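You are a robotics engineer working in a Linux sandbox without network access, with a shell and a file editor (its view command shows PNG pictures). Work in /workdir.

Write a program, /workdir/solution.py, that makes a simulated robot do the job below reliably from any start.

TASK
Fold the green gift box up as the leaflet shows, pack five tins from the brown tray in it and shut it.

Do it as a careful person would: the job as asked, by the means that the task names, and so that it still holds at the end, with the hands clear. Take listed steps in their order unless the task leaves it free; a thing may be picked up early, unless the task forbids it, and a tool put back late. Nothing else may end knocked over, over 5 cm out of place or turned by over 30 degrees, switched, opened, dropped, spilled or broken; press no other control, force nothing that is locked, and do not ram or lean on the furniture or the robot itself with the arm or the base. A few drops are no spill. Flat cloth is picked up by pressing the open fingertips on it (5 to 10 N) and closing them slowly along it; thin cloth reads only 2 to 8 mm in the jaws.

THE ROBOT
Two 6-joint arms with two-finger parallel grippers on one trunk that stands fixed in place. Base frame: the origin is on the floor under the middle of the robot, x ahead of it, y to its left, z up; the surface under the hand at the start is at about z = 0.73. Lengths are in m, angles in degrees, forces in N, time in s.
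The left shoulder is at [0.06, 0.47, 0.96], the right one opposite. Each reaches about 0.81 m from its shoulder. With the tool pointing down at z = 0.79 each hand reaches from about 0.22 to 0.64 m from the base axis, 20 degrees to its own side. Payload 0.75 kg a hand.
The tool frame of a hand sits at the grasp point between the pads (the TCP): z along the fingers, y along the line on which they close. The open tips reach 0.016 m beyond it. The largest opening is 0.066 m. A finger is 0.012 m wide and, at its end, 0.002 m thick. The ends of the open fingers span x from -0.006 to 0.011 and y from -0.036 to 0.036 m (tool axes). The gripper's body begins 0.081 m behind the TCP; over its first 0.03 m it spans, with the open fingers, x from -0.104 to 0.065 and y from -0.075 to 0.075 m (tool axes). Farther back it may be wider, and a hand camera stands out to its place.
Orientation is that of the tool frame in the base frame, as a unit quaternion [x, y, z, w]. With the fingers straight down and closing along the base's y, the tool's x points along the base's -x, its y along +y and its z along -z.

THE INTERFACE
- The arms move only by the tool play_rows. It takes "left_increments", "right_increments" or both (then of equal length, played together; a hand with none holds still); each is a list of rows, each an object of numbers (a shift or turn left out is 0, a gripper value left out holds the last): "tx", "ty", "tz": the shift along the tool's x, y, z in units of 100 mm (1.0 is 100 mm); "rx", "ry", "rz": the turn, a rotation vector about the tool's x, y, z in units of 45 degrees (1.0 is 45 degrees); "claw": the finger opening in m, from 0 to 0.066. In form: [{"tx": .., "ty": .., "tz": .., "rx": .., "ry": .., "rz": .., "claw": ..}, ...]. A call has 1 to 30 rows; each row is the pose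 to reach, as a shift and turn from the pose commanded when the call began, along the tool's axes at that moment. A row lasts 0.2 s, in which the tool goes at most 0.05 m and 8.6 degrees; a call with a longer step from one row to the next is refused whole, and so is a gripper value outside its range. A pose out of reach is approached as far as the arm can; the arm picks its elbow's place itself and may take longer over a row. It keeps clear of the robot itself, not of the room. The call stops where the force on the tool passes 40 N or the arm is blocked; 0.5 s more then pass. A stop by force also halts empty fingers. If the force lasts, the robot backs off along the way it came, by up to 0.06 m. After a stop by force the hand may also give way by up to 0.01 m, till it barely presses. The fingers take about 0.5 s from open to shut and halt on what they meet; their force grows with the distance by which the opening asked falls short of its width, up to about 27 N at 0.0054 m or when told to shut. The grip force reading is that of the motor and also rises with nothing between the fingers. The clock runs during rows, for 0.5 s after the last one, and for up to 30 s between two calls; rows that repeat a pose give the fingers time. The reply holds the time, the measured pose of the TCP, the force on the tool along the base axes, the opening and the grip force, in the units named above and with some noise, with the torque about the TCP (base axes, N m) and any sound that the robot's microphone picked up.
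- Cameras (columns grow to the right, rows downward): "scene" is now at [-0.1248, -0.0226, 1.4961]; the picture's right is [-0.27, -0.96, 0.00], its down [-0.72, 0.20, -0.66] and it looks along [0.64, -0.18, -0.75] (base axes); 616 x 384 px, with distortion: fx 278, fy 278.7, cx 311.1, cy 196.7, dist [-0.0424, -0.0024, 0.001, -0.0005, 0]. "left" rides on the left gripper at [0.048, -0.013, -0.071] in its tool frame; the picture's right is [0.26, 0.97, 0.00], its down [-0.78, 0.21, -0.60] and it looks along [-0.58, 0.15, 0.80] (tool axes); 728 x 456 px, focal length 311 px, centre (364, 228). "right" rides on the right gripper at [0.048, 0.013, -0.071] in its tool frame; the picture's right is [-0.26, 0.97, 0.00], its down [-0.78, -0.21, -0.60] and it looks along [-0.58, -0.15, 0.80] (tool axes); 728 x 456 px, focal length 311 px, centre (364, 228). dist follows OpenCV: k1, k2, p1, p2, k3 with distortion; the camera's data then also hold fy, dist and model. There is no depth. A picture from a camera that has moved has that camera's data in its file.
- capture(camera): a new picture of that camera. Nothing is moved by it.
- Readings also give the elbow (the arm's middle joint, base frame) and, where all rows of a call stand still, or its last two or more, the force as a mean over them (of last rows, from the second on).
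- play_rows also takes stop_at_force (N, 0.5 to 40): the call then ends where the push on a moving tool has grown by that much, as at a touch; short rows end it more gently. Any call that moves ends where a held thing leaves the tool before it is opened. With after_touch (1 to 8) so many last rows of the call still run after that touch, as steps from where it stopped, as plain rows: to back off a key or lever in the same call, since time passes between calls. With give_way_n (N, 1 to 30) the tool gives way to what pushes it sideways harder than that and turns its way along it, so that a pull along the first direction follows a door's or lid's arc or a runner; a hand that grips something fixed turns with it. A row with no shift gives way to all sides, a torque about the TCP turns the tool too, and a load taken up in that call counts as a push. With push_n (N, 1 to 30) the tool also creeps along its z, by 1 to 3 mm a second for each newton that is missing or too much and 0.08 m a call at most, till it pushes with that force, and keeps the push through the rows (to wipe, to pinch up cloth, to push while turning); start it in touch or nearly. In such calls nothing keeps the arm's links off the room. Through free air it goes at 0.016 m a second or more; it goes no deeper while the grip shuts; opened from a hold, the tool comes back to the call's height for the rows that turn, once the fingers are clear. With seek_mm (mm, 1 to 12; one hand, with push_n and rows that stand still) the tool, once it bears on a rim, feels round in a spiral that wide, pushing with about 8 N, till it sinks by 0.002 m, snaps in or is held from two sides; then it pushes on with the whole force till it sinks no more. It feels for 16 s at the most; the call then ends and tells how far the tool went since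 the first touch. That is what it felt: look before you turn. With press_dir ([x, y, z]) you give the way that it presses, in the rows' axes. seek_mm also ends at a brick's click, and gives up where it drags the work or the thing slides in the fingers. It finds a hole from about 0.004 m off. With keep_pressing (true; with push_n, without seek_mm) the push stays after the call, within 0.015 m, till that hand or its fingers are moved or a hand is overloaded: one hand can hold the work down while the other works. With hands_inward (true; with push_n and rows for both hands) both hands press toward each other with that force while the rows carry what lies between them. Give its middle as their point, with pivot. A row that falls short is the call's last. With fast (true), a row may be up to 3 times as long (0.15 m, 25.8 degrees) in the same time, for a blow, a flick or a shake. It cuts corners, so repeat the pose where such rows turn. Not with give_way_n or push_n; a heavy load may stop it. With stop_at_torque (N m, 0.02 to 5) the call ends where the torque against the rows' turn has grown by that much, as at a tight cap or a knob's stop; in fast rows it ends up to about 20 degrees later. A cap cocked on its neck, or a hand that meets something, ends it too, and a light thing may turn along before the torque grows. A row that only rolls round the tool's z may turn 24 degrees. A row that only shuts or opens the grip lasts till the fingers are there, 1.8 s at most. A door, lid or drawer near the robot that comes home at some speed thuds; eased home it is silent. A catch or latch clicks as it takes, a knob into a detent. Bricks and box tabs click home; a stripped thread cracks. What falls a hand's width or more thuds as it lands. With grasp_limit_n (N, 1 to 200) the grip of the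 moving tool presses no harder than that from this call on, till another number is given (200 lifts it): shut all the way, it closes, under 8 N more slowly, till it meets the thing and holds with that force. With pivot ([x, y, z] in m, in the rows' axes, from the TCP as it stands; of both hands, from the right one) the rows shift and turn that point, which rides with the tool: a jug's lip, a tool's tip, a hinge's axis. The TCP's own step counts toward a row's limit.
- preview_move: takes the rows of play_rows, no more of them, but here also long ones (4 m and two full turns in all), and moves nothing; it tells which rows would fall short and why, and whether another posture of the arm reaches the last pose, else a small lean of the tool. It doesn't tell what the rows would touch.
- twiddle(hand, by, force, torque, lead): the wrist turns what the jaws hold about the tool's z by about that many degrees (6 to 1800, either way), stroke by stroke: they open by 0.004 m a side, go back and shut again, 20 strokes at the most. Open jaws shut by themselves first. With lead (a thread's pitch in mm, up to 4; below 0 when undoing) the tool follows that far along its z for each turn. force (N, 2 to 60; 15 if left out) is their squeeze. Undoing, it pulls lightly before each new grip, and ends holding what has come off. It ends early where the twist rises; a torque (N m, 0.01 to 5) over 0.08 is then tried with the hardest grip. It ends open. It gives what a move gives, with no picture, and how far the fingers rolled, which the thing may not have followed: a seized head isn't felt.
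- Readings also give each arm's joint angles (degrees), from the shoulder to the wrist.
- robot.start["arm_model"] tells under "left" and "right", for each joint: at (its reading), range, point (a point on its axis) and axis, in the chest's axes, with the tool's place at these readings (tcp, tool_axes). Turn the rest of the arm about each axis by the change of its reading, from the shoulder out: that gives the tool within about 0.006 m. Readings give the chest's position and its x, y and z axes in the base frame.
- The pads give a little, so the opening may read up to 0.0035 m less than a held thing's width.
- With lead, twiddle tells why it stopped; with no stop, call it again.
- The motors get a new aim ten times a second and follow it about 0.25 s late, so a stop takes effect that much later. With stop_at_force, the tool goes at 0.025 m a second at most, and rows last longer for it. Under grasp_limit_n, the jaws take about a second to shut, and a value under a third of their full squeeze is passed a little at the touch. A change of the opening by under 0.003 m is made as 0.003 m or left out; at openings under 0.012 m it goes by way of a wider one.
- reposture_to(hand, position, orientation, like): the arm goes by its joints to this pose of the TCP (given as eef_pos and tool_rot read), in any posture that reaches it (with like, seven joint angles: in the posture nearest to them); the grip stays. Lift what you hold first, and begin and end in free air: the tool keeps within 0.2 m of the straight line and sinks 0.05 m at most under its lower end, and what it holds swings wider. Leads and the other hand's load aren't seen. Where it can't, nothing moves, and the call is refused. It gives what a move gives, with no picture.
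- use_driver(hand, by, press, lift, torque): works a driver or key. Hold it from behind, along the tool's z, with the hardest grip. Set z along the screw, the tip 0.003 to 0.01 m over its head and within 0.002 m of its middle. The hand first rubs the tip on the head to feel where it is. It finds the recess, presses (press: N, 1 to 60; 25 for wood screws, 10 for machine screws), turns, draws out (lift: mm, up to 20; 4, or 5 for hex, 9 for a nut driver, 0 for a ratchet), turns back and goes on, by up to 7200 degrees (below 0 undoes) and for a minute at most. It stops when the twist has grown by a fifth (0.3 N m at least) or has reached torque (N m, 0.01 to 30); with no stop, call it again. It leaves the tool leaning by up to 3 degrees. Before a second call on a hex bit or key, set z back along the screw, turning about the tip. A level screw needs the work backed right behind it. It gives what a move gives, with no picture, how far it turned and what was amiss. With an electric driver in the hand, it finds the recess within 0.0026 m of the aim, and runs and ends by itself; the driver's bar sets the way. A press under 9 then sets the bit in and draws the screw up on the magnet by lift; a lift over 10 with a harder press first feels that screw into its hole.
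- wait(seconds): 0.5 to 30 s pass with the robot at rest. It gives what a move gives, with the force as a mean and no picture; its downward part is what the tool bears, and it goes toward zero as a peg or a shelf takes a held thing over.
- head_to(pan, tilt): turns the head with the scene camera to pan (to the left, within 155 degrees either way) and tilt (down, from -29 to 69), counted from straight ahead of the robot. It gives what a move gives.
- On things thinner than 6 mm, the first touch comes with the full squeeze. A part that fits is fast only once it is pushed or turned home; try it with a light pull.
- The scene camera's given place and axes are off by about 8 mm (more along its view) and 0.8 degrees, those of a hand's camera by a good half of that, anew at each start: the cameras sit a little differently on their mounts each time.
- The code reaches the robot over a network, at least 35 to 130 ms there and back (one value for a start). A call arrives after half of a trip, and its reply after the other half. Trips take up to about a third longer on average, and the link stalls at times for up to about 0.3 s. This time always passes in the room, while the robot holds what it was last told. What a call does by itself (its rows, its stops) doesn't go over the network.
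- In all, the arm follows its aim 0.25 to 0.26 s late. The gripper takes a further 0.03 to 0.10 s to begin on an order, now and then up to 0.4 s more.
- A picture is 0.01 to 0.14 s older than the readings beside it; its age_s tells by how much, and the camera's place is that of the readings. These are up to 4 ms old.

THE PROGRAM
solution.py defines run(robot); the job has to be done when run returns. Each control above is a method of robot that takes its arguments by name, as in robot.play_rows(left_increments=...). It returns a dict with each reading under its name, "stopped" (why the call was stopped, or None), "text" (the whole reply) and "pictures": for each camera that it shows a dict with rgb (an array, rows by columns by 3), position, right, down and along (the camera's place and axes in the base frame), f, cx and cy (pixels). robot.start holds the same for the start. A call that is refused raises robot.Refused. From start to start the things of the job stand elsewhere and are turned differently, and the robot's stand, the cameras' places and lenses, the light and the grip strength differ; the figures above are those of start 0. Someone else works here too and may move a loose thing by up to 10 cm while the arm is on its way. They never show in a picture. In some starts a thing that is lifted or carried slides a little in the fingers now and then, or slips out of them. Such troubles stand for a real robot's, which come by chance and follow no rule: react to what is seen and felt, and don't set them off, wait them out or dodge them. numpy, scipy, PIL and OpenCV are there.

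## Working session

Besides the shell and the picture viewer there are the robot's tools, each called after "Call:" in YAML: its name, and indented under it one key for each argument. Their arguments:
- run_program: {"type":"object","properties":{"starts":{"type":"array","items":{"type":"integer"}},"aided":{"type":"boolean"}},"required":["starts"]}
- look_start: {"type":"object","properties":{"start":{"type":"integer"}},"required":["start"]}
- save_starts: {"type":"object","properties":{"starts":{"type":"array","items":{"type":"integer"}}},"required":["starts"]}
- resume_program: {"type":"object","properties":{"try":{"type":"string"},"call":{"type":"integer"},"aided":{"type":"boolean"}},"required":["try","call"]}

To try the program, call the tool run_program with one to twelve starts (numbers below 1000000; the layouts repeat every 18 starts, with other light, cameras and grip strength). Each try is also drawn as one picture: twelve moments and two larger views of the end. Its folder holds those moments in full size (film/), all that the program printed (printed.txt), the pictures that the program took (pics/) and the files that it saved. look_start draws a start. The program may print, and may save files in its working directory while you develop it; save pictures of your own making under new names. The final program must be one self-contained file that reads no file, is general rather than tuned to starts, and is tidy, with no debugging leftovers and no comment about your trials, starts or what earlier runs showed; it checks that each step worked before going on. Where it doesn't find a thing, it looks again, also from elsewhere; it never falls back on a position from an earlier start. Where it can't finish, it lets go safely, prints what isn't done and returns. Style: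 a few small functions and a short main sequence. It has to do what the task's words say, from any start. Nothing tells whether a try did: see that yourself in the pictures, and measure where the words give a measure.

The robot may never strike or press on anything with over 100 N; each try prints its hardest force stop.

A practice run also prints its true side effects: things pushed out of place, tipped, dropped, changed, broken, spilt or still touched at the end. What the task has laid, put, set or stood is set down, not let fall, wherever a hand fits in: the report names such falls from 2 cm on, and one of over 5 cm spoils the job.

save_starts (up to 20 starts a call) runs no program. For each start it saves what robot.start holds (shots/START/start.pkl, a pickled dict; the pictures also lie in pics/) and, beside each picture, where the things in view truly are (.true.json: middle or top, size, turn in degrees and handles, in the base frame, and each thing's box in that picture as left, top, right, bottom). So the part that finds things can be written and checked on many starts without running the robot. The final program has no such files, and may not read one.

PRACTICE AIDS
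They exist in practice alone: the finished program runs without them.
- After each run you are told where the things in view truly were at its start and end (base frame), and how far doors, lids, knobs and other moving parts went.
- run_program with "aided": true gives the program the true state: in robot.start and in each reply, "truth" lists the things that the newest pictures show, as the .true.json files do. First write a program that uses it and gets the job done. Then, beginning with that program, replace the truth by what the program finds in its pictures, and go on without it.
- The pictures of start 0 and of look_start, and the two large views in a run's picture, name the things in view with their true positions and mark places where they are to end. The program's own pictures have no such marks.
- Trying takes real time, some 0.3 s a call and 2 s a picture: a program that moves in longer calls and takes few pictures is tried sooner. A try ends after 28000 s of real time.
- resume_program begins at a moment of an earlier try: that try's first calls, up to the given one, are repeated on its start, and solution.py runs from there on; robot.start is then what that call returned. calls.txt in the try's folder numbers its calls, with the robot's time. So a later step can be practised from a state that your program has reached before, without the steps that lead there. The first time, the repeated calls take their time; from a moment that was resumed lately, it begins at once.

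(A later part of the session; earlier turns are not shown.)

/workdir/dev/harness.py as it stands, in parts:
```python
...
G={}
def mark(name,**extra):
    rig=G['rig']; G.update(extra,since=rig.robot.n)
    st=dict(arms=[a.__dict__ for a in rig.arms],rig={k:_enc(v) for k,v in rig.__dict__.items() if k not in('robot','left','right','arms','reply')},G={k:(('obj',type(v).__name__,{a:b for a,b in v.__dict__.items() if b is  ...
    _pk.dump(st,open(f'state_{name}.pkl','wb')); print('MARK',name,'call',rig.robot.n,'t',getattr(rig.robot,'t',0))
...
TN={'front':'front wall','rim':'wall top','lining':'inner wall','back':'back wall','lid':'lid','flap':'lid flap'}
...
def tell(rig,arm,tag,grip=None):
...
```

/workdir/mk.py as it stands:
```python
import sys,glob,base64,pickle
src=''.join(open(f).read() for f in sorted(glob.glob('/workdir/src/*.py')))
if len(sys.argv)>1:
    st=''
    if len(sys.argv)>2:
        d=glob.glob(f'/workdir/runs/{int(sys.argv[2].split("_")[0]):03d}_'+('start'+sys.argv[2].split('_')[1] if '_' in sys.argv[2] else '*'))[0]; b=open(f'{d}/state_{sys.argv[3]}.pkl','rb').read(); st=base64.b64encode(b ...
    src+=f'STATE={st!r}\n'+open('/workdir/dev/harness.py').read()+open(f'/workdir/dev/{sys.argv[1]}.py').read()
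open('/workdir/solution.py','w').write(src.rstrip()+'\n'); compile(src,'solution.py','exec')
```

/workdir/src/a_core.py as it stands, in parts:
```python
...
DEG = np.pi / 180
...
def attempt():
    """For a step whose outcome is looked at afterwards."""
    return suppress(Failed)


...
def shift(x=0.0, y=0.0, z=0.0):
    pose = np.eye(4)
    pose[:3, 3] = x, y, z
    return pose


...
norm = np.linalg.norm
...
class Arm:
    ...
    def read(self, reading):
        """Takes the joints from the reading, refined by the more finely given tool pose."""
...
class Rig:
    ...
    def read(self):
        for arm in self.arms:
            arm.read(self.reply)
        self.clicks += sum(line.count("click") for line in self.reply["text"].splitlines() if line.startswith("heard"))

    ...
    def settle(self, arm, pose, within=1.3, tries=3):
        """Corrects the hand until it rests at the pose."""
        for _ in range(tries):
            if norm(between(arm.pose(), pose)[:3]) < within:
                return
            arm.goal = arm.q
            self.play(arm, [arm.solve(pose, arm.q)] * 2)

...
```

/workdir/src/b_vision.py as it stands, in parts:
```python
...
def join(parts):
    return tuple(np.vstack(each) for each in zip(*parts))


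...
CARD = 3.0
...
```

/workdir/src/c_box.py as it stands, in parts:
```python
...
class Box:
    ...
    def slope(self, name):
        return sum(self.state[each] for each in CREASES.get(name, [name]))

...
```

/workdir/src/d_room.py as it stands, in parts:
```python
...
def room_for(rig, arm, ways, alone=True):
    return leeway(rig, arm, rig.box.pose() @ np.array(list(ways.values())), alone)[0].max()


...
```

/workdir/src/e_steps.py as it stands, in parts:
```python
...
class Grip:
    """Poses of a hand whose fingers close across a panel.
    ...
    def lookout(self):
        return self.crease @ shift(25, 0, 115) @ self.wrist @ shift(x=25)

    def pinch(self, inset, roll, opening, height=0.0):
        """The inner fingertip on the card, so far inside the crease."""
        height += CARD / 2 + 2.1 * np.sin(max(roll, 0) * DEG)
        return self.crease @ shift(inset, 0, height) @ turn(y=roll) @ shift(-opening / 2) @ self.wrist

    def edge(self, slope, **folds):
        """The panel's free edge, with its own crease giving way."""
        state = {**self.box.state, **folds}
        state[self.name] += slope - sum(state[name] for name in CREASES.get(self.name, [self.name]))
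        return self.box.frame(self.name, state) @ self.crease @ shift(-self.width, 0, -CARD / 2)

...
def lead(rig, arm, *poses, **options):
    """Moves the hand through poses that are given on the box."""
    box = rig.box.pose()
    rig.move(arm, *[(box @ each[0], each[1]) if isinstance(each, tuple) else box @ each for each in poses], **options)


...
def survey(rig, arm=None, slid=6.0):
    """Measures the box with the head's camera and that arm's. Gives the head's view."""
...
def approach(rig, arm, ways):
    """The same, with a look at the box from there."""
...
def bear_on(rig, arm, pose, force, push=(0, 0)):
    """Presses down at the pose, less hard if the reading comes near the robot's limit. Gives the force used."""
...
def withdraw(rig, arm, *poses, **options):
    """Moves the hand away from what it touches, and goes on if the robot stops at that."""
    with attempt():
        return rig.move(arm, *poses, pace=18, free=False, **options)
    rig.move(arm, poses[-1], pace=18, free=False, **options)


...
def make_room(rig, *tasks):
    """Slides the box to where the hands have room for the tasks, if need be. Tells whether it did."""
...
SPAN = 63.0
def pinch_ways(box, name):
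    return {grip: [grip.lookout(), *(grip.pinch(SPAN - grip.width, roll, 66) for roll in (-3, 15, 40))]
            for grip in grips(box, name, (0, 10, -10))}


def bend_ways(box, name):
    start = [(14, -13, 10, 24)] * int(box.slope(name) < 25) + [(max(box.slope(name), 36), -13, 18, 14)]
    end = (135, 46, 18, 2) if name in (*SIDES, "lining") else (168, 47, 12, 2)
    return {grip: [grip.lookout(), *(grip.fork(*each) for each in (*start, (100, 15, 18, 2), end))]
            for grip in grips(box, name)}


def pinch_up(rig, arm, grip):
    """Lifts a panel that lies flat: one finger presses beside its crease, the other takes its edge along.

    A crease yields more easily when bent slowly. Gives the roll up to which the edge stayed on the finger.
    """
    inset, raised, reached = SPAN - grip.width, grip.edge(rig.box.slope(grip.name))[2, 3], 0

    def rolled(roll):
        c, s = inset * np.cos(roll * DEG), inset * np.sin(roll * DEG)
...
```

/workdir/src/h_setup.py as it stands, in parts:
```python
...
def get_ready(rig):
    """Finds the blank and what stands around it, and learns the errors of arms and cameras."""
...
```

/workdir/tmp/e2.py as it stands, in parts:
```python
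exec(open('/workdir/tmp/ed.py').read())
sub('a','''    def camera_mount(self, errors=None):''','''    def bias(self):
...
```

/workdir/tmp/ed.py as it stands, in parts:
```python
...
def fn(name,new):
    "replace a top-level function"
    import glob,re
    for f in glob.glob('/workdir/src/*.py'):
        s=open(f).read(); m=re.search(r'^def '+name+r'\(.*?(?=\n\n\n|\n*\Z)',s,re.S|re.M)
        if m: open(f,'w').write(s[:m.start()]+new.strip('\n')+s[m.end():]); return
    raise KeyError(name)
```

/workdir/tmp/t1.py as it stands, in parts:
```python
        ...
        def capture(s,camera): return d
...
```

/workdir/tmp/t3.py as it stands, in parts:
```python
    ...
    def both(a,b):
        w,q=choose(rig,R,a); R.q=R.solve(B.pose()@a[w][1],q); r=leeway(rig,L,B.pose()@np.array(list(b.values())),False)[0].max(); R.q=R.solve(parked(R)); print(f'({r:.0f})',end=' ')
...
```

```bash
cd /workdir && cat > dev/x20.py <<'EOF'
def pinch_test(rig, arm, name, a=(0,0), b=None, at=-15, start=-2.4, push=0, force=26, top=7, squeeze=14):
    b=b or a
    def gr(roll):
        l,y=np.add(a,np.subtract(b,a)*np.clip((roll-0)/3,0,1)); return Grip(rig.box,name,l,90+y,at)
    grip=gr(start); inset = (SPAN-0.5)*np.cos(a[1]*DEG) -10*abs(np.sin(a[1]*DEG))/2- grip.width
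    def rolled(roll):
        c, s = inset * np.cos(roll * DEG), inset * np.sin(roll * DEG)
        return gr(roll).pinch(inset, roll, min(arm.width + 2, c + np.sqrt(grip.width**2 - (s + CARD / 2) ** 2)))
    def state():
        rig.robot.capture(camera='left'); T=rig.robot.truth; a=T.get(TN[grip.name],{}).get('now',np.nan)
        return a,f'[a{a:.1f} w{arm.width:.1f}/{arm.squeeze:.0f}]'
    above = grip.pinch(inset, start, 66, 6)
    lead(rig, arm, shift(z=25) @ above, above, claw=66, pace=20)
    rig.settle(arm, rig.box.pose() @ above)
    out=[]
    way=(rig.box.pose()@grip.crease)[:2,0]*push
    with attempt():
        press = bear_on(rig, arm, grip.pinch(inset, start, 66), force)
        lead(rig, arm, *[grip.pinch(inset, start, SPAN - 2)] * 2, claw=46, grasp_limit_n=12, press=press)
        lead(rig, arm, *map(rolled, np.linspace(start, 3, 9)[1:]), grasp_limit_n=12, press=press, push=way)
        ang,t=state(); out.append(t)
        if arm.squeeze>3:
            top=3+(13.3-ang)/1.5
            lead(rig, arm, *map(rolled, np.linspace(3, top, 4)[1:]), grasp_limit_n=squeeze, press=press, push=way)
            out.append(state()[1])
            for sq in (12,10,9,8,7,6,5,4,3):
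                if arm.squeeze<1.5: break
                lead(rig, arm, *[rolled(top)]*2, grasp_limit_n=sq, press=press, push=way)
                out.append(f'{sq}:{arm.width:.1f}/{arm.squeeze:.0f}')
    pose = arm.pose()
    withdraw(rig, arm, shift(z=5) @ pose, (shift(z=12) @ pose, 66), (shift(z=20) @ pose, 66))
    withdraw(rig, arm, shift(z=35) @ pose, claw=66, grasp_limit_n=200)
    return ' '.join(out)
def trial(rig,name,base,**kw):
    arm=rig.left; G['since']=rig.robot.n
    out=pinch_test(rig,arm,name,**kw)
    rig.box.loose={name:(0,5)}
    lead(rig, arm, base.lookout(), claw=66, pace=25)
    survey(rig, arm)
    now=rig.robot.both.get(TN[name],{}).get('now',np.nan)
    print('TRIAL',kw,out,'->',now)
    return now>3
def experiment(rig):
    arm=rig.left; name='far wing'
    rig.box.state.update(front=52,rim=48,lining=66); rig.box.locked={}
    make_room(rig, (arm, bend_ways(rig.box, name)),(arm, pinch_ways(rig.box, name)))
    base = approach(rig, arm, pinch_ways(rig.box, name))
    for kw in (dict(),dict(a=(10,0)),dict(a=(22,0)),dict(b=(20,0)),dict(b=(20,8)),dict(b=(20,-8)),dict(a=(20,8)),dict(a=(20,-8)),dict(a=(10,0),push=5),dict(a=(10,0),push=-5)):
        if trial(rig,name,base,**kw): break
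EOF
python3 mk.py x20 60_14 front
```

```text
resume 060_start14 528
```

Call:
resume_program:
  try: "060_start14"
  call: 528
  aided: true

```text
start 14: the program ran to its end; ended at 1090 s after 200 calls; force stops 0; side effects: none; picture: runs/066_start14/film.png
truly, at the start (base frame, m): green gift box middle [0.34, 0.113, 0.731], turned 22.0 degrees; tin middle [0.41, -0.277, 0.749], turned -34.0 degrees; green gift box inside top [0.339, 0.114, 0.733], turned 22.0 degrees; tin middle [0.421, -0.206, 0.749], turned 16.0 degrees; tin middle [0.354, -0.231, 0.749], turned -9.0 degrees; tin middle [0.343, -0.302, 0.749], turned -59.0 degrees; tin middle [0.366, -0.16, 0.749], turned 41.0 degrees; green gift box front wall middle [0.384, 0.005, 0.731], turned to -0.0 degrees (shut 90.0, open 0.0); green gift box wall top middle [0.395, -0.022, 0.731], turned to -0.0 degrees (shut 90.0, open 0.0); green gift box inner wall middle [0.405, -0.048, 0.731], turned to 0.0 degrees (shut 90.0, open 0.0); green gift box left front ear middle [0.281, -0.038, 0.731], turned to -0.0 degrees (shut 90.0, open 0.0); green gift box left side middle [0.236, 0.071, 0.731], turned to 0.0 degrees (shut 90.0, open 0.0); green gift box right front ear middle [0.487, 0.046, 0.731], turned to -0.0 degrees (shut 90.0, open 0.0); green gift box right side middle [0.443, 0.155, 0.731], turned to 0.0 degrees (shut 90.0, open 0.0); brown tray middle [0.385, -0.236, 0.737], turned -9.0 degrees; green gift box back wall middle [0.296, 0.221, 0.731], turned to -0.0 degrees (shut 90.0, open 0.0)
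truly, at the end (base frame, m): green gift box middle [0.37, 0.101, 0.732], turned 30.0 degrees; tin middle [0.41, -0.277, 0.749], turned -34.0 degrees; green gift box inside top [0.369, 0.103, 0.733], turned 30.0 degrees; tin middle [0.421, -0.206, 0.749], turned 16.0 degrees; tin middle [0.354, -0.231, 0.749], turned -9.0 degrees; tin middle [0.343, -0.302, 0.749], turned -59.0 degrees; tin middle [0.366, -0.16, 0.749], turned 41.0 degrees; green gift box right lid wing middle [0.342, 0.353, 0.732], turned to 0.4 degrees (shut 90.0, open 0.0); green gift box lid middle [0.255, 0.299, 0.731], turned to 0.0 degrees (shut 90.0, open 0.0); green gift box right back ear middle [0.377, 0.211, 0.759], turned to 83.2 degrees (shut 90.0, open 0.0); green gift box lid flap middle [0.202, 0.391, 0.732], turned to 0.1 degrees (shut 90.0, open 0.0); green gift box back wall middle [0.311, 0.202, 0.732], turned to -0.0 degrees (shut 90.0, open 0.0); green gift box left lid wing middle [0.166, 0.251, 0.732], turned to 0.4 degrees (shut 90.0, open 0.0); green gift box left back ear middle [0.271, 0.15, 0.759], turned to 82.7 degrees (shut 90.0, open 0.0); green gift box right side middle [0.447, 0.146, 0.757], turned to 84.3 degrees (shut 90.0, open 0.0); green gift box left side middle [0.293, 0.057, 0.757], turned to 84.5 degrees (shut 90.0, open 0.0)
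truly, parts that move: green gift box front wall turns from 90 (shut) to 0 (open) degrees: -0 at the start, -0 to 54.3 on the way, 52.1 at the end; green gift box wall top turns from 90 (shut) to 0 (open) degrees: -0 at the start, -0 to -0 on the way, -0 at the end; green gift box inner wall turns from 90 (shut) to 0 (open) degrees: 0 at the start, 0 to 65.9 on the way, 65.9 at the end; green gift box left front ear turns from 90 (shut) to 0 (open) degrees: -0 at the start, -0 to -0 on the way, -0 at the end; green gift box left side turns from 90 (shut) to 0 (open) degrees: 0 at the start, 0 to 85.3 on the way, 84.5 at the end; green gift box right front ear turns from 90 (shut) to 0 (open) degrees: -0 at the start, -0 to 84.5 on the way, 83.7 at the end; green gift box right side turns from 90 (shut) to 0 (open) degrees: 0 at the start, 0 to 86.1 on the way, 84.3 at the end; green gift box back wall turns from 90 (shut) to 0 (open) degrees: -0 at the start, -0.1 to 0.1 on the way, -0 at the end
                                                                                                                                                                                                                                                                                                                                                                                                                                                                                                                                                                                                                                                                                                                                                                                                                                                                                                                                                                                                                                                                                                                                                                                                                                                                                                                                                                                                                                           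                                                                                                                                                                                                                                                                                                                                                                                                                                                                                                                                                                                                                                                                                                                                                                                                                                                                                                                                                                                                                                                                                                                                                       .
```

```bash
cd /workdir && grep -E '^(TRIAL|EXC|ATT)' runs/066_start14/printed.txt | cut -c1-420
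```

```text
TRIAL {} [a8.9 w63.1/9] [a13.4 w62.7/12] 12:62.7/12 10:62.7/12 9:62.7/10 8:62.7/10 7:62.7/6 6:62.7/7 5:62.7/7 4:62.7/4 3:62.7/3 -> -0.0
TRIAL {'a': (10, 0)} [a7.1 w63.1/10] [a13.2 w62.6/12] 12:62.6/11 10:62.6/12 9:62.6/12 8:62.6/7 7:62.6/7 6:62.6/7 5:62.6/6 4:62.6/4 3:62.6/4 -> 0.0
TRIAL {'a': (22, 0)} [a7.5 w62.6/10] [a0.1 w50.5/0] -> 0.1
TRIAL {'b': (20, 0)} [a8.4 w62.2/10] [a12.0 w61.9/12] 12:61.9/12 10:61.9/12 9:48.3/0 -> 0.1
TRIAL {'b': (20, 8)} [a2.7 w59.7/6] [a1.0 w44.7/0] -> 1.0
TRIAL {'b': (20, -8)} [a0.8 w47.1/2] -> 0.8
TRIAL {'a': (20, 8)} [a4.1 w48.5/8] [a9.7 w47.9/6] 12:47.9/6 10:47.9/6 9:47.9/6 8:47.9/6 7:47.9/6 6:47.9/6 5:47.9/6 4:47.9/6 3:46.1/0 -> 0.3
TRIAL {'a': (20, -8)} [a0.1 w46.2/2] -> 0.1
TRIAL {'a': (10, 0), 'push': 5} [a5.8 w61.5/10] [a13.4 w61.0/11] 12:61.0/11 10:61.0/11 9:61.0/11 8:61.0/7 7:61.0/7 6:61.0/7 5:61.0/7 4:61.0/3 3:61.0/4 -> 0.0
TRIAL {'a': (10, 0), 'push': -5} [a7.0 w62.6/10] [a0.4 w46.7/2] 12:45.9/0 -> 0.4
```

```bash
cd /workdir && cat tmp/ed.py && python3 - <<'EOF'
exec(open('/workdir/tmp/ed.py').read())
fn('pinch_up','''def pinch_up(rig, arm, grip, squeeze, push):
    """Lifts a panel that lies flat: one finger presses beside its crease, the other takes its edge along.

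    Squeeze and inward push are strongest where the crease gives way. Gives the roll up to which the edge followed.
    """
    inset, raised, reached = SPAN - grip.width, grip.edge(rig.box.slope(grip.name))[2, 3], 0
    inward = (rig.box.pose() @ grip.crease)[:2, 0] * push

    def rolled(roll):
        c, s = inset * np.cos(roll * DEG), inset * np.sin(roll * DEG)
        return grip.pinch(inset, roll, min(arm.width + 2, c + np.sqrt(grip.width**2 - (s + CARD / 2 + raised) ** 2)))

    above = grip.pinch(inset, -2.4, 66, 6)
    lead(rig, arm, shift(z=15) @ above, above, claw=66, pace=20)
    rig.settle(arm, rig.box.pose() @ above)
    with attempt():
        press = bear_on(rig, arm, grip.pinch(inset, -2.4, 66), 26)
        lead(rig, arm, *[grip.pinch(inset, -2.4, SPAN - 2)] * 2, claw=46, grasp_limit_n=12, press=press)
        tell(rig, arm, 'sq', grip)
        for first, last, limit, share in ((-1.8, 3, 12, 1), (4, 14, squeeze, 1), (15, 25, 12.5, 0.5), (26, 38, 10, 0)):
            press += min(0, 30 - norm(arm.force))
            lead(rig, arm, *map(rolled, np.linspace(first, last, 10)), grasp_limit_n=limit, press=press, push=share * inward)
            tell(rig, arm, 'sq', grip)
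            if arm.squeeze < 3:
                break
            reached = last
    pose = arm.pose()
    withdraw(rig, arm, shift(z=5) @ pose, (shift(z=12) @ pose, 66), (shift(z=20) @ pose, 66))
    withdraw(rig, arm, shift(z=35) @ pose, claw=66, grasp_limit_n=200)
    return reached
''')
EOF
cat > dev/x21.py <<'EOF'
def experiment(rig):
    get_ready(rig); mark('ready'); arm=rig.left
    for name in ('far side','far wing','near side','near wing','lining'):
        ways=pinch_ways(rig.box,name)
        if room_for(rig,arm,ways)<-2: print('SKIP',name); continue
        for effort in ((14.5,5),(16.5,8),(13,8)):
            G['since']=rig.robot.n
            grip=approach(rig,arm,ways); del ways[grip]
            roll=pinch_up(rig,arm,grip,*effort)
            rig.box.loose={name:(max(roll-30,0),max(2,0.9*roll))}
            lead(rig,arm,grip.lookout(),claw=66,pace=25); survey(rig,arm)
            if roll>5 or room_for(rig,arm,ways)<-2: break
EOF
python3 mk.py x21
```

```text
def sub(f,a,b):
    f=f if '/' in f else __import__('glob').glob(f'/workdir/src/{f}_*.py')[0]
    s=open(f).read(); assert s.count(a)==1,(f,a,s.count(a)); open(f,'w').write(s.replace(a,b))
def fn(name,new):
    "replace a top-level function"
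    import glob,re
    for f in glob.glob('/workdir/src/*.py'):
        s=open(f).read(); m=re.search(r'^def '+name+r'\(.*?(?=\n\n\n|\n*\Z)',s,re.S|re.M)
        if m: open(f,'w').write(s[:m.start()]+new.strip('\n')+s[m.end():]); return
    raise KeyError(name)
```

Call:
run_program:
  starts: [3,5,14,17,21,23,32,35]
  aided: true

```text
start 3: the program ran to its end; ended at 170 s after 124 calls; force stops 0; side effects: none; picture: runs/067_start3/film.png
truly, at the start (base frame, m): green gift box middle [0.41, 0.059, 0.731], turned -3.0 degrees; tin middle [0.452, -0.301, 0.749], turned 127.0 degrees; green gift box inside top [0.41, 0.061, 0.733], turned -3.0 degrees; tin middle [0.509, -0.257, 0.749], turned 77.0 degrees; tin middle [0.395, -0.344, 0.749], turned 177.0 degrees; tin middle [0.443, -0.23, 0.749], turned 102.0 degrees; tin middle [0.386, -0.273, 0.749], turned 152.0 degrees; green gift box left side middle [0.299, 0.066, 0.731], turned to 0.0 degrees (shut 90.0, open 0.0); green gift box left front ear middle [0.292, -0.052, 0.731], turned to -0.0 degrees (shut 90.0, open 0.0); green gift box left back ear middle [0.306, 0.182, 0.731], turned to 0.0 degrees (shut 90.0, open 0.0); green gift box front wall middle [0.403, -0.058, 0.731], turned to -0.0 degrees (shut 90.0, open 0.0); green gift box back wall middle [0.417, 0.175, 0.731], turned to -0.0 degrees (shut 90.0, open 0.0); brown tray middle [0.433, -0.276, 0.737], turned 127.0 degrees; green gift box wall top middle [0.401, -0.086, 0.731], turned to -0.0 degrees (shut 90.0, open 0.0); green gift box right side middle [0.522, 0.052, 0.731], turned to 0.0 degrees (shut 90.0, open 0.0); green gift box inner wall middle [0.4, -0.114, 0.731], turned to 0.0 degrees (shut 90.0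, open 0.0)
truly, at the end (base frame, m): green gift box middle [0.41, 0.055, 0.732], turned -2.0 degrees; tin middle [0.452, -0.301, 0.749], turned 127.0 degrees; green gift box inside top [0.41, 0.056, 0.733], turned -2.0 degrees; tin middle [0.509, -0.257, 0.749], turned 77.0 degrees; tin middle [0.395, -0.344, 0.749], turned 177.0 degrees; tin middle [0.443, -0.23, 0.749], turned 102.0 degrees; tin middle [0.386, -0.273, 0.749], turned 152.0 degrees; green gift box left lid wing middle [0.32, 0.29, 0.74], turned to 24.8 degrees (shut 90.0, open 0.0); green gift box lid middle [0.419, 0.283, 0.731], turned to 0.0 degrees (shut 90.0, open 0.0); green gift box lid flap middle [0.424, 0.39, 0.732], turned to 0.1 degrees (shut 90.0, open 0.0); green gift box left back ear middle [0.305, 0.175, 0.74], turned to 0.0 degrees (shut 90.0, open 0.0); green gift box back wall middle [0.415, 0.171, 0.732], turned to -0.0 degrees (shut 90.0, open 0.0); green gift box right lid wing middle [0.52, 0.282, 0.737], turned to 16.3 degrees (shut 90.0, open 0.0); green gift box right back ear middle [0.526, 0.166, 0.732], turned to 0.0 degrees (shut 90.0, open 0.0); green gift box left side middle [0.3, 0.059, 0.74], turned to 18.8 degrees (shut 90.0, open 0.0); green gift box right side middle [0.522, 0.05, 0.732], turned to 0.0 degrees (shut 90.0, open 0.0)
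truly, parts that move: green gift box left side turns from 90 (shut) to 0 (open) degrees: 0 at the start, 0 to 46 on the way, 18.8 at the end; green gift box left front ear turns from 90 (shut) to 0 (open) degrees: -0 at the start, -0 to -0 on the way, 0 at the end; green gift box left back ear turns from 90 (shut) to 0 (open) degrees: 0 at the start, 0 to 0 on the way, 0 at the end; green gift box front wall turns from 90 (shut) to 0 (open) degrees: -0 at the start, -0 to 0.1 on the way, 0.1 at the end; green gift box back wall turns from 90 (shut) to 0 (open) degrees: -0 at the start, -0.1 to -0 on the way, -0 at the end; green gift box wall top turns from 90 (shut) to 0 (open) degrees: -0 at the start, -0 to -0 on the way, -0 at the end; green gift box right side turns from 90 (shut) to 0 (open) degrees: 0 at the start, 0 to 0 on the way, 0 at the end; green gift box inner wall turns from 90 (shut) to 0 (open) degrees: 0 at the start, 0 to 0 on the way, 0 at the end
                                                                                                                                                                                                                                                                                                                                                                                                                                                                                                                                                                                                                                                                                                                                                                                                                                                                                                                                                                                                                                                                                                                                                                                                                                                                                                                                                                                                                                                                       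                                                                                                                                                                                                                                                                                                                                                                                                                                                                                                                                                                                                                                                                                                                                                                                                                                                                                                                                                                                                                                                                                                                           .

start 5: the program ran to its end; ended at 212 s after 162 calls; force stops 0; side effects: none; picture: runs/067_start5/film.png
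truly, at the start (base frame, m): green gift box middle [0.356, 0.345, 0.731], turned 27.0 degrees; tin middle [0.418, 0.015, 0.749], turned 20.0 degrees; green gift box inside top [0.355, 0.346, 0.733], turned 27.0 degrees; tin middle [0.382, -0.047, 0.749], turned -30.0 degrees; tin middle [0.418, -0.109, 0.749], turned -55.0 degrees; tin middle [0.346, -0.11, 0.749], turned -80.0 degrees; tin middle [0.454, -0.047, 0.749], turned -5.0 degrees; brown tray middle [0.409, -0.063, 0.737], turned -30.0 degrees; green gift box front wall middle [0.408, 0.24, 0.731], turned to -0.0 degrees (shut 90.0, open 0.0); green gift box wall top middle [0.421, 0.215, 0.731], turned to -0.0 degrees (shut 90.0, open 0.0); green gift box inner wall middle [0.433, 0.19, 0.731], turned to 0.0 degrees (shut 90.0, open 0.0); green gift box left front ear middle [0.309, 0.19, 0.731], turned to -0.0 degrees (shut 90.0, open 0.0); green gift box left side middle [0.256, 0.295, 0.731], turned to 0.0 degrees (shut 90.0, open 0.0); green gift box right front ear middle [0.508, 0.289, 0.731], turned to -0.0 degrees (shut 90.0, open 0.0); green gift box right side middle [0.456, 0.395, 0.731], turned to 0.0 degrees (shut 90.0, open 0.0); green gift box back wall middle [0.304, 0.449, 0.731], turned to -0.0 degrees (shut 90.0, open 0.0)
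truly, at the end (base frame, m): green gift box middle [0.366, 0.381, 0.732], turned 31.0 degrees; tin middle [0.418, 0.015, 0.749], turned 20.0 degrees; green gift box inside top [0.365, 0.382, 0.733], turned 31.0 degrees; tin middle [0.382, -0.047, 0.749], turned -30.0 degrees; tin middle [0.418, -0.109, 0.749], turned -55.0 degrees; tin middle [0.346, -0.11, 0.749], turned -80.0 degrees; tin middle [0.454, -0.047, 0.749], turned -5.0 degrees; green gift box inner wall middle [0.455, 0.233, 0.736], turned to 10.9 degrees (shut 90.0, open 0.0); green gift box wall top middle [0.441, 0.257, 0.732], turned to 0.1 degrees (shut 90.0, open 0.0); green gift box front wall middle [0.426, 0.281, 0.732], turned to -0.1 degrees (shut 90.0, open 0.0); green gift box left front ear middle [0.331, 0.223, 0.732], turned to 0.0 degrees (shut 90.0, open 0.0); green gift box right front ear middle [0.522, 0.338, 0.732], turned to -0.0 degrees (shut 90.0, open 0.0); green gift box left side middle [0.27, 0.323, 0.732], turned to 0.9 degrees (shut 90.0, open 0.0); green gift box right side middle [0.461, 0.439, 0.732], turned to 2.1 degrees (shut 90.0, open 0.0); gift box leaflet middle [0.698, 0.223, 0.863], turned -96.0 degrees; green gift box back wall middle [0.305, 0.481, 0.731], turned to 0.0 degrees (shut 90.0, open 0.0)
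truly, parts that move: green gift box front wall turns from 90 (shut) to 0 (open) degrees: -0 at the start, -0.1 to 0.1 on the way, -0.1 at the end; green gift box wall top turns from 90 (shut) to 0 (open) degrees: -0 at the start, -0 to 13.1 on the way, 0.1 at the end; green gift box inner wall turns from 90 (shut) to 0 (open) degrees: 0 at the start, -0.1 to 32 on the way, 10.9 at the end; green gift box left front ear turns from 90 (shut) to 0 (open) degrees: -0 at the start, -0 to -0 on the way, 0 at the end; green gift box left side turns from 90 (shut) to 0 (open) degrees: 0 at the start, 0 to 4.8 on the way, 0.9 at the end; green gift box right front ear turns from 90 (shut) to 0 (open) degrees: -0 at the start, -0 to -0 on the way, -0 at the end; green gift box right side turns from 90 (shut) to 0 (open) degrees: 0 at the start, 0 to 17.5 on the way, 2.1 at the end; green gift box back wall turns from 90 (shut) to 0 (open) degrees: -0 at the start, -0.1 to -0 on the way, 0 at the end
                                                                                                                                                                                                                                                                                                                                                                                                                                                                                                                                                                                                                                                                                                                                                                                                                                                                                                                                                                                                                                                                                                                                                                                                                                                                                                                                                                                                                                                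                                                                                                                                                                                                                                                                                                                                                                                                                                                                                                                                                                                                                                                                                                                                                                                                                                                                                                                                                                                                                                                                                                                                                  .

start 14: the program ran to its end; ended at 166 s after 119 calls; force stops 0; side effects: none; picture: runs/067_start14/film.png
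truly, at the start (base frame, m): green gift box middle [0.34, 0.113, 0.731], turned 22.0 degrees; tin middle [0.41, -0.277, 0.749], turned -34.0 degrees; green gift box inside top [0.339, 0.114, 0.733], turned 22.0 degrees; tin middle [0.421, -0.206, 0.749], turned 16.0 degrees; tin middle [0.354, -0.231, 0.749], turned -9.0 degrees; tin middle [0.343, -0.302, 0.749], turned -59.0 degrees; tin middle [0.366, -0.16, 0.749], turned 41.0 degrees; green gift box front wall middle [0.384, 0.005, 0.731], turned to -0.0 degrees (shut 90.0, open 0.0); green gift box wall top middle [0.395, -0.022, 0.731], turned to -0.0 degrees (shut 90.0, open 0.0); green gift box inner wall middle [0.405, -0.048, 0.731], turned to 0.0 degrees (shut 90.0, open 0.0); green gift box left front ear middle [0.281, -0.038, 0.731], turned to -0.0 degrees (shut 90.0, open 0.0); green gift box left side middle [0.236, 0.071, 0.731], turned to 0.0 degrees (shut 90.0, open 0.0); green gift box right front ear middle [0.487, 0.046, 0.731], turned to -0.0 degrees (shut 90.0, open 0.0); green gift box right side middle [0.443, 0.155, 0.731], turned to 0.0 degrees (shut 90.0, open 0.0); brown tray middle [0.385, -0.236, 0.737], turned -9.0 degrees; green gift box back wall middle [0.296, 0.221, 0.731], turned to -0.0 degrees (shut 90.0, open 0.0)
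truly, at the end (base frame, m): green gift box middle [0.316, 0.101, 0.732], turned 24.0 degrees; tin middle [0.41, -0.277, 0.749], turned -34.0 degrees; green gift box inside top [0.315, 0.102, 0.733], turned 24.0 degrees; tin middle [0.421, -0.206, 0.749], turned 16.0 degrees; tin middle [0.354, -0.231, 0.749], turned -9.0 degrees; tin middle [0.343, -0.302, 0.749], turned -59.0 degrees; tin middle [0.366, -0.16, 0.749], turned 41.0 degrees; green gift box right lid wing middle [0.316, 0.353, 0.736], turned to 13.2 degrees (shut 90.0, open 0.0); green gift box lid middle [0.225, 0.31, 0.731], turned to 0.0 degrees (shut 90.0, open 0.0); green gift box right back ear middle [0.371, 0.251, 0.739], turned to 0.0 degrees (shut 90.0, open 0.0); green gift box lid flap middle [0.182, 0.408, 0.732], turned to 0.1 degrees (shut 90.0, open 0.0); green gift box back wall middle [0.269, 0.208, 0.732], turned to -0.0 degrees (shut 90.0, open 0.0); green gift box left lid wing middle [0.13, 0.272, 0.732], turned to 0.0 degrees (shut 90.0, open 0.0); green gift box right side middle [0.417, 0.145, 0.739], turned to 16.5 degrees (shut 90.0, open 0.0); green gift box left side middle [0.213, 0.056, 0.732], turned to 0.0 degrees (shut 90.0, open 0.0); green gift box right front ear middle [0.464, 0.037, 0.739], turned to 0.0 degrees (shut 90.0, open 0.0)
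truly, parts that move: green gift box front wall turns from 90 (shut) to 0 (open) degrees: -0 at the start, -0 to 0.1 on the way, 0.1 at the end; green gift box wall top turns from 90 (shut) to 0 (open) degrees: -0 at the start, -0 to -0 on the way, 0 at the end; green gift box inner wall turns from 90 (shut) to 0 (open) degrees: 0 at the start, 0 to 0 on the way, 0 at the end; green gift box left front ear turns from 90 (shut) to 0 (open) degrees: -0 at the start, -0 to -0 on the way, -0 at the end; green gift box left side turns from 90 (shut) to 0 (open) degrees: 0 at the start, 0 to 0 on the way, 0 at the end; green gift box right front ear turns from 90 (shut) to 0 (open) degrees: -0 at the start, -0 to -0 on the way, 0 at the end; green gift box right side turns from 90 (shut) to 0 (open) degrees: 0 at the start, 0 to 39.4 on the way, 16.5 at the end; green gift box back wall turns from 90 (shut) to 0 (open) degrees: -0 at the start, -0.1 to -0 on the way, -0 at the end
                                                                                                                                                                                                                                                                                                                                                                                                                                                                                                                                                                                                                                                                                                                                                                                                                                                                                                                                                                                                                                                                                                                                                                                                                                                                                                                                                                                                                                                                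                                                                                                                                                                                                                                                                                                                                                                                                                                                                                                                                                                                                                                                                                                                                                                                                                                                                                                                                                                                                                                                                                                                                  .

start 17: the program ran to its end; ended at 214 s after 168 calls; force stops 0; side effects: none; picture: runs/067_start17/film.png
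truly, at the start (base frame, m): green gift box middle [0.473, 0.271, 0.731], turned 22.0 degrees; tin middle [0.384, -0.14, 0.749], turned -96.0 degrees; green gift box inside top [0.473, 0.273, 0.733], turned 22.0 degrees; tin middle [0.414, -0.205, 0.749], turned -71.0 degrees; tin middle [0.456, -0.147, 0.749], turned -46.0 degrees; tin middle [0.343, -0.198, 0.749], turned -121.0 degrees; tin middle [0.313, -0.133, 0.749], turned -146.0 degrees; green gift box left front ear middle [0.414, 0.12, 0.731], turned to -0.0 degrees (shut 90.0, open 0.0); green gift box left side middle [0.37, 0.229, 0.731], turned to 0.0 degrees (shut 90.0, open 0.0); brown tray middle [0.381, -0.17, 0.737], turned -96.0 degrees; green gift box left back ear middle [0.327, 0.337, 0.731], turned to 0.0 degrees (shut 90.0, open 0.0); green gift box front wall middle [0.517, 0.163, 0.731], turned to -0.0 degrees (shut 90.0, open 0.0); green gift box wall top middle [0.527, 0.136, 0.731], turned to -0.0 degrees (shut 90.0, open 0.0); green gift box inner wall middle [0.538, 0.11, 0.731], turned to 0.0 degrees (shut 90.0, open 0.0); green gift box back wall middle [0.43, 0.379, 0.731], turned to -0.0 degrees (shut 90.0, open 0.0); green gift box right front ear middle [0.621, 0.203, 0.731], turned to -0.0 degrees (shut 90.0, open 0.0)
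truly, at the end (base frame, m): green gift box middle [0.499, 0.258, 0.732], turned 18.0 degrees; tin middle [0.384, -0.14, 0.749], turned -96.0 degrees; green gift box inside top [0.498, 0.26, 0.733], turned 18.0 degrees; tin middle [0.414, -0.205, 0.749], turned -71.0 degrees; tin middle [0.456, -0.147, 0.749], turned -46.0 degrees; tin middle [0.343, -0.198, 0.749], turned -121.0 degrees; tin middle [0.313, -0.133, 0.749], turned -146.0 degrees; green gift box left lid wing middle [0.33, 0.446, 0.732], turned to 0.0 degrees (shut 90.0, open 0.0); green gift box lid flap middle [0.394, 0.577, 0.732], turned to 0.1 degrees (shut 90.0, open 0.0); green gift box lid middle [0.427, 0.475, 0.731], turned to 0.0 degrees (shut 90.0, open 0.0); green gift box left back ear middle [0.357, 0.334, 0.737], turned to 0.1 degrees (shut 90.0, open 0.0); green gift box right lid wing middle [0.522, 0.51, 0.736], turned to 12.1 degrees (shut 90.0, open 0.0); green gift box back wall middle [0.462, 0.369, 0.732], turned to -0.0 degrees (shut 90.0, open 0.0); green gift box right back ear middle [0.567, 0.403, 0.738], turned to -0.0 degrees (shut 90.0, open 0.0); green gift box left side middle [0.393, 0.224, 0.737], turned to 12.8 degrees (shut 90.0, open 0.0); green gift box right side middle [0.604, 0.293, 0.738], turned to 16.1 degrees (shut 90.0, open 0.0)
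truly, parts that move: green gift box left front ear turns from 90 (shut) to 0 (open) degrees: -0 at the start, -0 to -0 on the way, 0 at the end; green gift box left side turns from 90 (shut) to 0 (open) degrees: 0 at the start, 0 to 32.5 on the way, 12.8 at the end; green gift box left back ear turns from 90 (shut) to 0 (open) degrees: 0 at the start, 0 to 0.1 on the way, 0.1 at the end; green gift box front wall turns from 90 (shut) to 0 (open) degrees: -0 at the start, -0 to 0.1 on the way, 0.1 at the end; green gift box wall top turns from 90 (shut) to 0 (open) degrees: -0 at the start, -0 to -0 on the way, 0 at the end; green gift box inner wall turns from 90 (shut) to 0 (open) degrees: 0 at the start, 0 to 0 on the way, 0 at the end; green gift box back wall turns from 90 (shut) to 0 (open) degrees: -0 at the start, -0.1 to 0.1 on the way, -0 at the end; green gift box right front ear turns from 90 (shut) to 0 (open) degrees: -0 at the start, -0 to -0 on the way, 0 at the end
                                                                                                                                                                                                                                                                                                                                                                                                                                                                                                                                                                                                                                                                                                                                                                                                                                                                                                                                                                                                                                                                                                                                                                                                                                                                                                                                                                                                                                                         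                                                                                                                                                                                                                                                                                                                                                                                                                                                                                                                                                                                                                                                                                                                                                                                                                                                                                                                                                                                                                                                                                                                                         .

start 21: the program ran to its end; ended at 204 s after 143 calls; force stops 0; side effects: none; picture: runs/067_start21/film.png
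truly, at the start (base frame, m): green gift box middle [0.41, 0.059, 0.731], turned -3.0 degrees; tin middle [0.452, -0.301, 0.749], turned 127.0 degrees; green gift box inside top [0.41, 0.061, 0.733], turned -3.0 degrees; tin middle [0.509, -0.257, 0.749], turned 77.0 degrees; tin middle [0.395, -0.344, 0.749], turned 177.0 degrees; tin middle [0.443, -0.23, 0.749], turned 102.0 degrees; tin middle [0.386, -0.273, 0.749], turned 152.0 degrees; green gift box left side middle [0.299, 0.066, 0.731], turned to 0.0 degrees (shut 90.0, open 0.0); green gift box left front ear middle [0.292, -0.052, 0.731], turned to -0.0 degrees (shut 90.0, open 0.0); green gift box front wall middle [0.403, -0.058, 0.731], turned to -0.0 degrees (shut 90.0, open 0.0); green gift box left back ear middle [0.306, 0.182, 0.731], turned to 0.0 degrees (shut 90.0, open 0.0); green gift box wall top middle [0.401, -0.086, 0.731], turned to -0.0 degrees (shut 90.0, open 0.0); brown tray middle [0.433, -0.276, 0.737], turned 127.0 degrees; green gift box inner wall middle [0.4, -0.114, 0.731], turned to 0.0 degrees (shut 90.0, open 0.0); green gift box back wall middle [0.417, 0.175, 0.731], turned to -0.0 degrees (shut 90.0, open 0.0); green gift box right side middle [0.522, 0.052, 0.731], turned to 0.0 degrees (shut 90.0, open 0.0)
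truly, at the end (base frame, m): green gift box middle [0.395, 0.058, 0.732], turned -1.0 degrees; tin middle [0.452, -0.301, 0.749], turned 127.0 degrees; green gift box inside top [0.396, 0.06, 0.733], turned -1.0 degrees; tin middle [0.509, -0.257, 0.749], turned 77.0 degrees; tin middle [0.395, -0.344, 0.749], turned 177.0 degrees; tin middle [0.443, -0.23, 0.749], turned 102.0 degrees; tin middle [0.386, -0.273, 0.749], turned 152.0 degrees; green gift box left lid wing middle [0.3, 0.291, 0.74], turned to 25.1 degrees (shut 90.0, open 0.0); green gift box lid middle [0.4, 0.286, 0.731], turned to 0.0 degrees (shut 90.0, open 0.0); green gift box lid flap middle [0.402, 0.393, 0.732], turned to 0.1 degrees (shut 90.0, open 0.0); green gift box left back ear middle [0.288, 0.176, 0.74], turned to 0.0 degrees (shut 90.0, open 0.0); green gift box back wall middle [0.398, 0.175, 0.732], turned to -0.1 degrees (shut 90.0, open 0.0); green gift box right lid wing middle [0.5, 0.288, 0.739], turned to 21.2 degrees (shut 90.0, open 0.0); green gift box right back ear middle [0.508, 0.172, 0.739], turned to 0.1 degrees (shut 90.0, open 0.0); green gift box left side middle [0.285, 0.06, 0.74], turned to 19.4 degrees (shut 90.0, open 0.0); green gift box right side middle [0.506, 0.056, 0.739], turned to 18.3 degrees (shut 90.0, open 0.0)
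truly, parts that move: green gift box left side turns from 90 (shut) to 0 (open) degrees: 0 at the start, 0 to 47.5 on the way, 19.4 at the end; green gift box left front ear turns from 90 (shut) to 0 (open) degrees: -0 at the start, -0 to -0 on the way, 0 at the end; green gift box front wall turns from 90 (shut) to 0 (open) degrees: -0 at the start, -0 to 0.1 on the way, 0.1 at the end; green gift box left back ear turns from 90 (shut) to 0 (open) degrees: 0 at the start, 0 to 0 on the way, 0 at the end; green gift box wall top turns from 90 (shut) to 0 (open) degrees: -0 at the start, -0 to -0 on the way, -0 at the end; green gift box inner wall turns from 90 (shut) to 0 (open) degrees: 0 at the start, 0 to 0 on the way, 0 at the end; green gift box back wall turns from 90 (shut) to 0 (open) degrees: -0 at the start, -0.1 to -0 on the way, -0.1 at the end; green gift box right side turns from 90 (shut) to 0 (open) degrees: 0 at the start, 0 to 43.8 on the way, 18.3 at the end
                                                                                                                                                                                                                                                                                                                                                                                                                                                                                                                                                                                                                                                                                                                                                                                                                                                                                                                                                                                                                                                                                                                                                                                                                                                                                                                                                                                                                                                             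                                                                                                                                                                                                                                                                                                                                                                                                                                                                                                                                                                                                                                                                                                                                                                                                                                                                                                                                                                                                                                                                                                                                     .

start 23: the program ran to its end; ended at 238 s after 167 calls; force stops 1, the hardest at 40 N; side effects: none; picture: runs/067_start23/film.png
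truly, at the start (base frame, m): green gift box middle [0.356, 0.345, 0.731], turned 27.0 degrees; tin middle [0.418, 0.015, 0.749], turned 20.0 degrees; green gift box inside top [0.355, 0.346, 0.733], turned 27.0 degrees; tin middle [0.382, -0.047, 0.749], turned -30.0 degrees; tin middle [0.418, -0.109, 0.749], turned -55.0 degrees; tin middle [0.346, -0.11, 0.749], turned -80.0 degrees; tin middle [0.454, -0.047, 0.749], turned -5.0 degrees; green gift box front wall middle [0.408, 0.24, 0.731], turned to -0.0 degrees (shut 90.0, open 0.0); green gift box wall top middle [0.421, 0.215, 0.731], turned to -0.0 degrees (shut 90.0, open 0.0); green gift box left front ear middle [0.309, 0.19, 0.731], turned to -0.0 degrees (shut 90.0, open 0.0); green gift box inner wall middle [0.433, 0.19, 0.731], turned to 0.0 degrees (shut 90.0, open 0.0); green gift box left side middle [0.256, 0.295, 0.731], turned to 0.0 degrees (shut 90.0, open 0.0); brown tray middle [0.409, -0.063, 0.737], turned -30.0 degrees; green gift box right front ear middle [0.508, 0.289, 0.731], turned to -0.0 degrees (shut 90.0, open 0.0); green gift box right side middle [0.456, 0.395, 0.731], turned to 0.0 degrees (shut 90.0, open 0.0); gift box leaflet middle [0.698, 0.223, 0.863], turned -96.0 degrees
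truly, at the end (base frame, m): green gift box middle [0.362, 0.361, 0.732], turned 29.0 degrees; tin middle [0.418, 0.015, 0.749], turned 20.0 degrees; green gift box inside top [0.362, 0.362, 0.733], turned 29.0 degrees; tin middle [0.382, -0.047, 0.749], turned -30.0 degrees; tin middle [0.418, -0.109, 0.749], turned -55.0 degrees; tin middle [0.346, -0.11, 0.749], turned -80.0 degrees; tin middle [0.454, -0.047, 0.749], turned -5.0 degrees; green gift box wall top middle [0.432, 0.233, 0.732], turned to 0.2 degrees (shut 90.0, open 0.0); green gift box inner wall middle [0.445, 0.209, 0.737], turned to 12.5 degrees (shut 90.0, open 0.0); green gift box front wall middle [0.419, 0.258, 0.732], turned to -0.0 degrees (shut 90.0, open 0.0); green gift box left front ear middle [0.321, 0.204, 0.732], turned to 0.0 degrees (shut 90.0, open 0.0); green gift box right front ear middle [0.517, 0.311, 0.734], turned to -0.0 degrees (shut 90.0, open 0.0); green gift box left side middle [0.264, 0.307, 0.732], turned to 0.0 degrees (shut 90.0, open 0.0); green gift box right side middle [0.46, 0.414, 0.734], turned to 5.6 degrees (shut 90.0, open 0.0); green gift box back wall middle [0.306, 0.463, 0.732], turned to 0.0 degrees (shut 90.0, open 0.0); gift box leaflet middle [0.698, 0.223, 0.863], turned -96.0 degrees
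truly, parts that move: green gift box front wall turns from 90 (shut) to 0 (open) degrees: -0 at the start, -0.1 to 0.1 on the way, -0 at the end; green gift box wall top turns from 90 (shut) to 0 (open) degrees: -0 at the start, -0 to 14.8 on the way, 0.2 at the end; green gift box left front ear turns from 90 (shut) to 0 (open) degrees: -0 at the start, -0 to -0 on the way, 0 at the end; green gift box inner wall turns from 90 (shut) to 0 (open) degrees: 0 at the start, 0 to 35.5 on the way, 12.5 at the end; green gift box left side turns from 90 (shut) to 0 (open) degrees: 0 at the start, 0 to 6.1 on the way, 0 at the end; green gift box right front ear turns from 90 (shut) to 0 (open) degrees: -0 at the start, -0 to -0 on the way, -0 at the end; green gift box right side turns from 90 (shut) to 0 (open) degrees: 0 at the start, 0 to 19 on the way, 5.6 at the end; green gift box right lid wing turns from 90 (shut) to 0 (open) degrees: 0 at the start, 0 to 56.7 on the way, 25.5 at the end
                                                                                                                                                                                                                                                                                                                                                                                                                                                                                                                                                                                                                                                                                                                                                                                                                                                                                                                                                                                                                                                                                                                                                                                                                                                                                                                                                                                                                                                 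                                                                                                                                                                                                                                                                                                                                                                                                                                                                                                                                                                                                                                                                                                                                                                                                                                                                                                                                                                                                                                                                                                                                                 .

start 32: the program ran to its end; ended at 143 s after 102 calls; force stops 0; side effects: none; picture: runs/067_start32/film.png
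truly, at the start (base frame, m): green gift box middle [0.34, 0.113, 0.731], turned 22.0 degrees; tin middle [0.41, -0.277, 0.749], turned -34.0 degrees; green gift box inside top [0.339, 0.114, 0.733], turned 22.0 degrees; tin middle [0.421, -0.206, 0.749], turned 16.0 degrees; tin middle [0.354, -0.231, 0.749], turned -9.0 degrees; tin middle [0.343, -0.302, 0.749], turned -59.0 degrees; tin middle [0.366, -0.16, 0.749], turned 41.0 degrees; green gift box left front ear middle [0.281, -0.038, 0.731], turned to -0.0 degrees (shut 90.0, open 0.0); green gift box left side middle [0.236, 0.071, 0.731], turned to 0.0 degrees (shut 90.0, open 0.0); brown tray middle [0.385, -0.236, 0.737], turned -9.0 degrees; green gift box front wall middle [0.384, 0.004, 0.731], turned to -0.0 degrees (shut 90.0, open 0.0); green gift box wall top middle [0.395, -0.022, 0.731], turned to -0.0 degrees (shut 90.0, open 0.0); green gift box inner wall middle [0.405, -0.048, 0.731], turned to 0.0 degrees (shut 90.0, open 0.0); green gift box left back ear middle [0.193, 0.178, 0.731], turned to 0.0 degrees (shut 90.0, open 0.0); green gift box back wall middle [0.296, 0.221, 0.731], turned to -0.0 degrees (shut 90.0, open 0.0); green gift box right front ear middle [0.487, 0.046, 0.731], turned to -0.0 degrees (shut 90.0, open 0.0)
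truly, at the end (base frame, m): green gift box middle [0.331, 0.108, 0.732], turned 24.0 degrees; tin middle [0.41, -0.277, 0.749], turned -34.0 degrees; green gift box inside top [0.33, 0.11, 0.733], turned 24.0 degrees; tin middle [0.421, -0.206, 0.749], turned 16.0 degrees; tin middle [0.354, -0.231, 0.749], turned -9.0 degrees; tin middle [0.343, -0.302, 0.749], turned -59.0 degrees; tin middle [0.366, -0.16, 0.749], turned 41.0 degrees; green gift box right lid wing middle [0.329, 0.36, 0.74], turned to 24.4 degrees (shut 90.0, open 0.0); green gift box lid middle [0.239, 0.317, 0.731], turned to 0.0 degrees (shut 90.0, open 0.0); green gift box right back ear middle [0.385, 0.259, 0.741], turned to 0.0 degrees (shut 90.0, open 0.0); green gift box lid flap middle [0.196, 0.415, 0.732], turned to 0.1 degrees (shut 90.0, open 0.0); green gift box back wall middle [0.284, 0.215, 0.732], turned to -0.0 degrees (shut 90.0, open 0.0); green gift box left lid wing middle [0.145, 0.279, 0.732], turned to 0.0 degrees (shut 90.0, open 0.0); green gift box right side middle [0.432, 0.152, 0.741], turned to 21.1 degrees (shut 90.0, open 0.0); green gift box left side middle [0.229, 0.063, 0.732], turned to 0.0 degrees (shut 90.0, open 0.0); green gift box right front ear middle [0.479, 0.045, 0.741], turned to 0.0 degrees (shut 90.0, open 0.0)
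truly, parts that move: green gift box left front ear turns from 90 (shut) to 0 (open) degrees: -0 at the start, -0 to -0 on the way, -0 at the end; green gift box left side turns from 90 (shut) to 0 (open) degrees: 0 at the start, 0 to 0 on the way, 0 at the end; green gift box front wall turns from 90 (shut) to 0 (open) degrees: -0 at the start, -0 to -0 on the way, 0 at the end; green gift box wall top turns from 90 (shut) to 0 (open) degrees: -0 at the start, -0 to -0 on the way, -0 at the end; green gift box inner wall turns from 90 (shut) to 0 (open) degrees: 0 at the start, 0 to 0 on the way, 0 at the end; green gift box left back ear turns from 90 (shut) to 0 (open) degrees: 0 at the start, 0 to 0 on the way, 0 at the end; green gift box back wall turns from 90 (shut) to 0 (open) degrees: -0 at the start, -0.1 to -0 on the way, -0 at the end; green gift box right front ear turns from 90 (shut) to 0 (open) degrees: -0 at the start, -0 to -0 on the way, 0 at the end
                                                                                                                                                                                                                                                                                                                                                                                                                                                                                                                                                                                                                                                                                                                                                                                                                                                                                                                                                                                                                                                                                                                                                                                                                                                                                                                                                                                                                                                                     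                                                                                                                                                                                                                                                                                                                                                                                                                                                                                                                                                                                                                                                                                                                                                                                                                                                                                                                                                                                                                                                                                                                             .

start 35: the program ran to its end; ended at 193 s after 141 calls; force stops 0; side effects: none; picture: runs/067_start35/film.png
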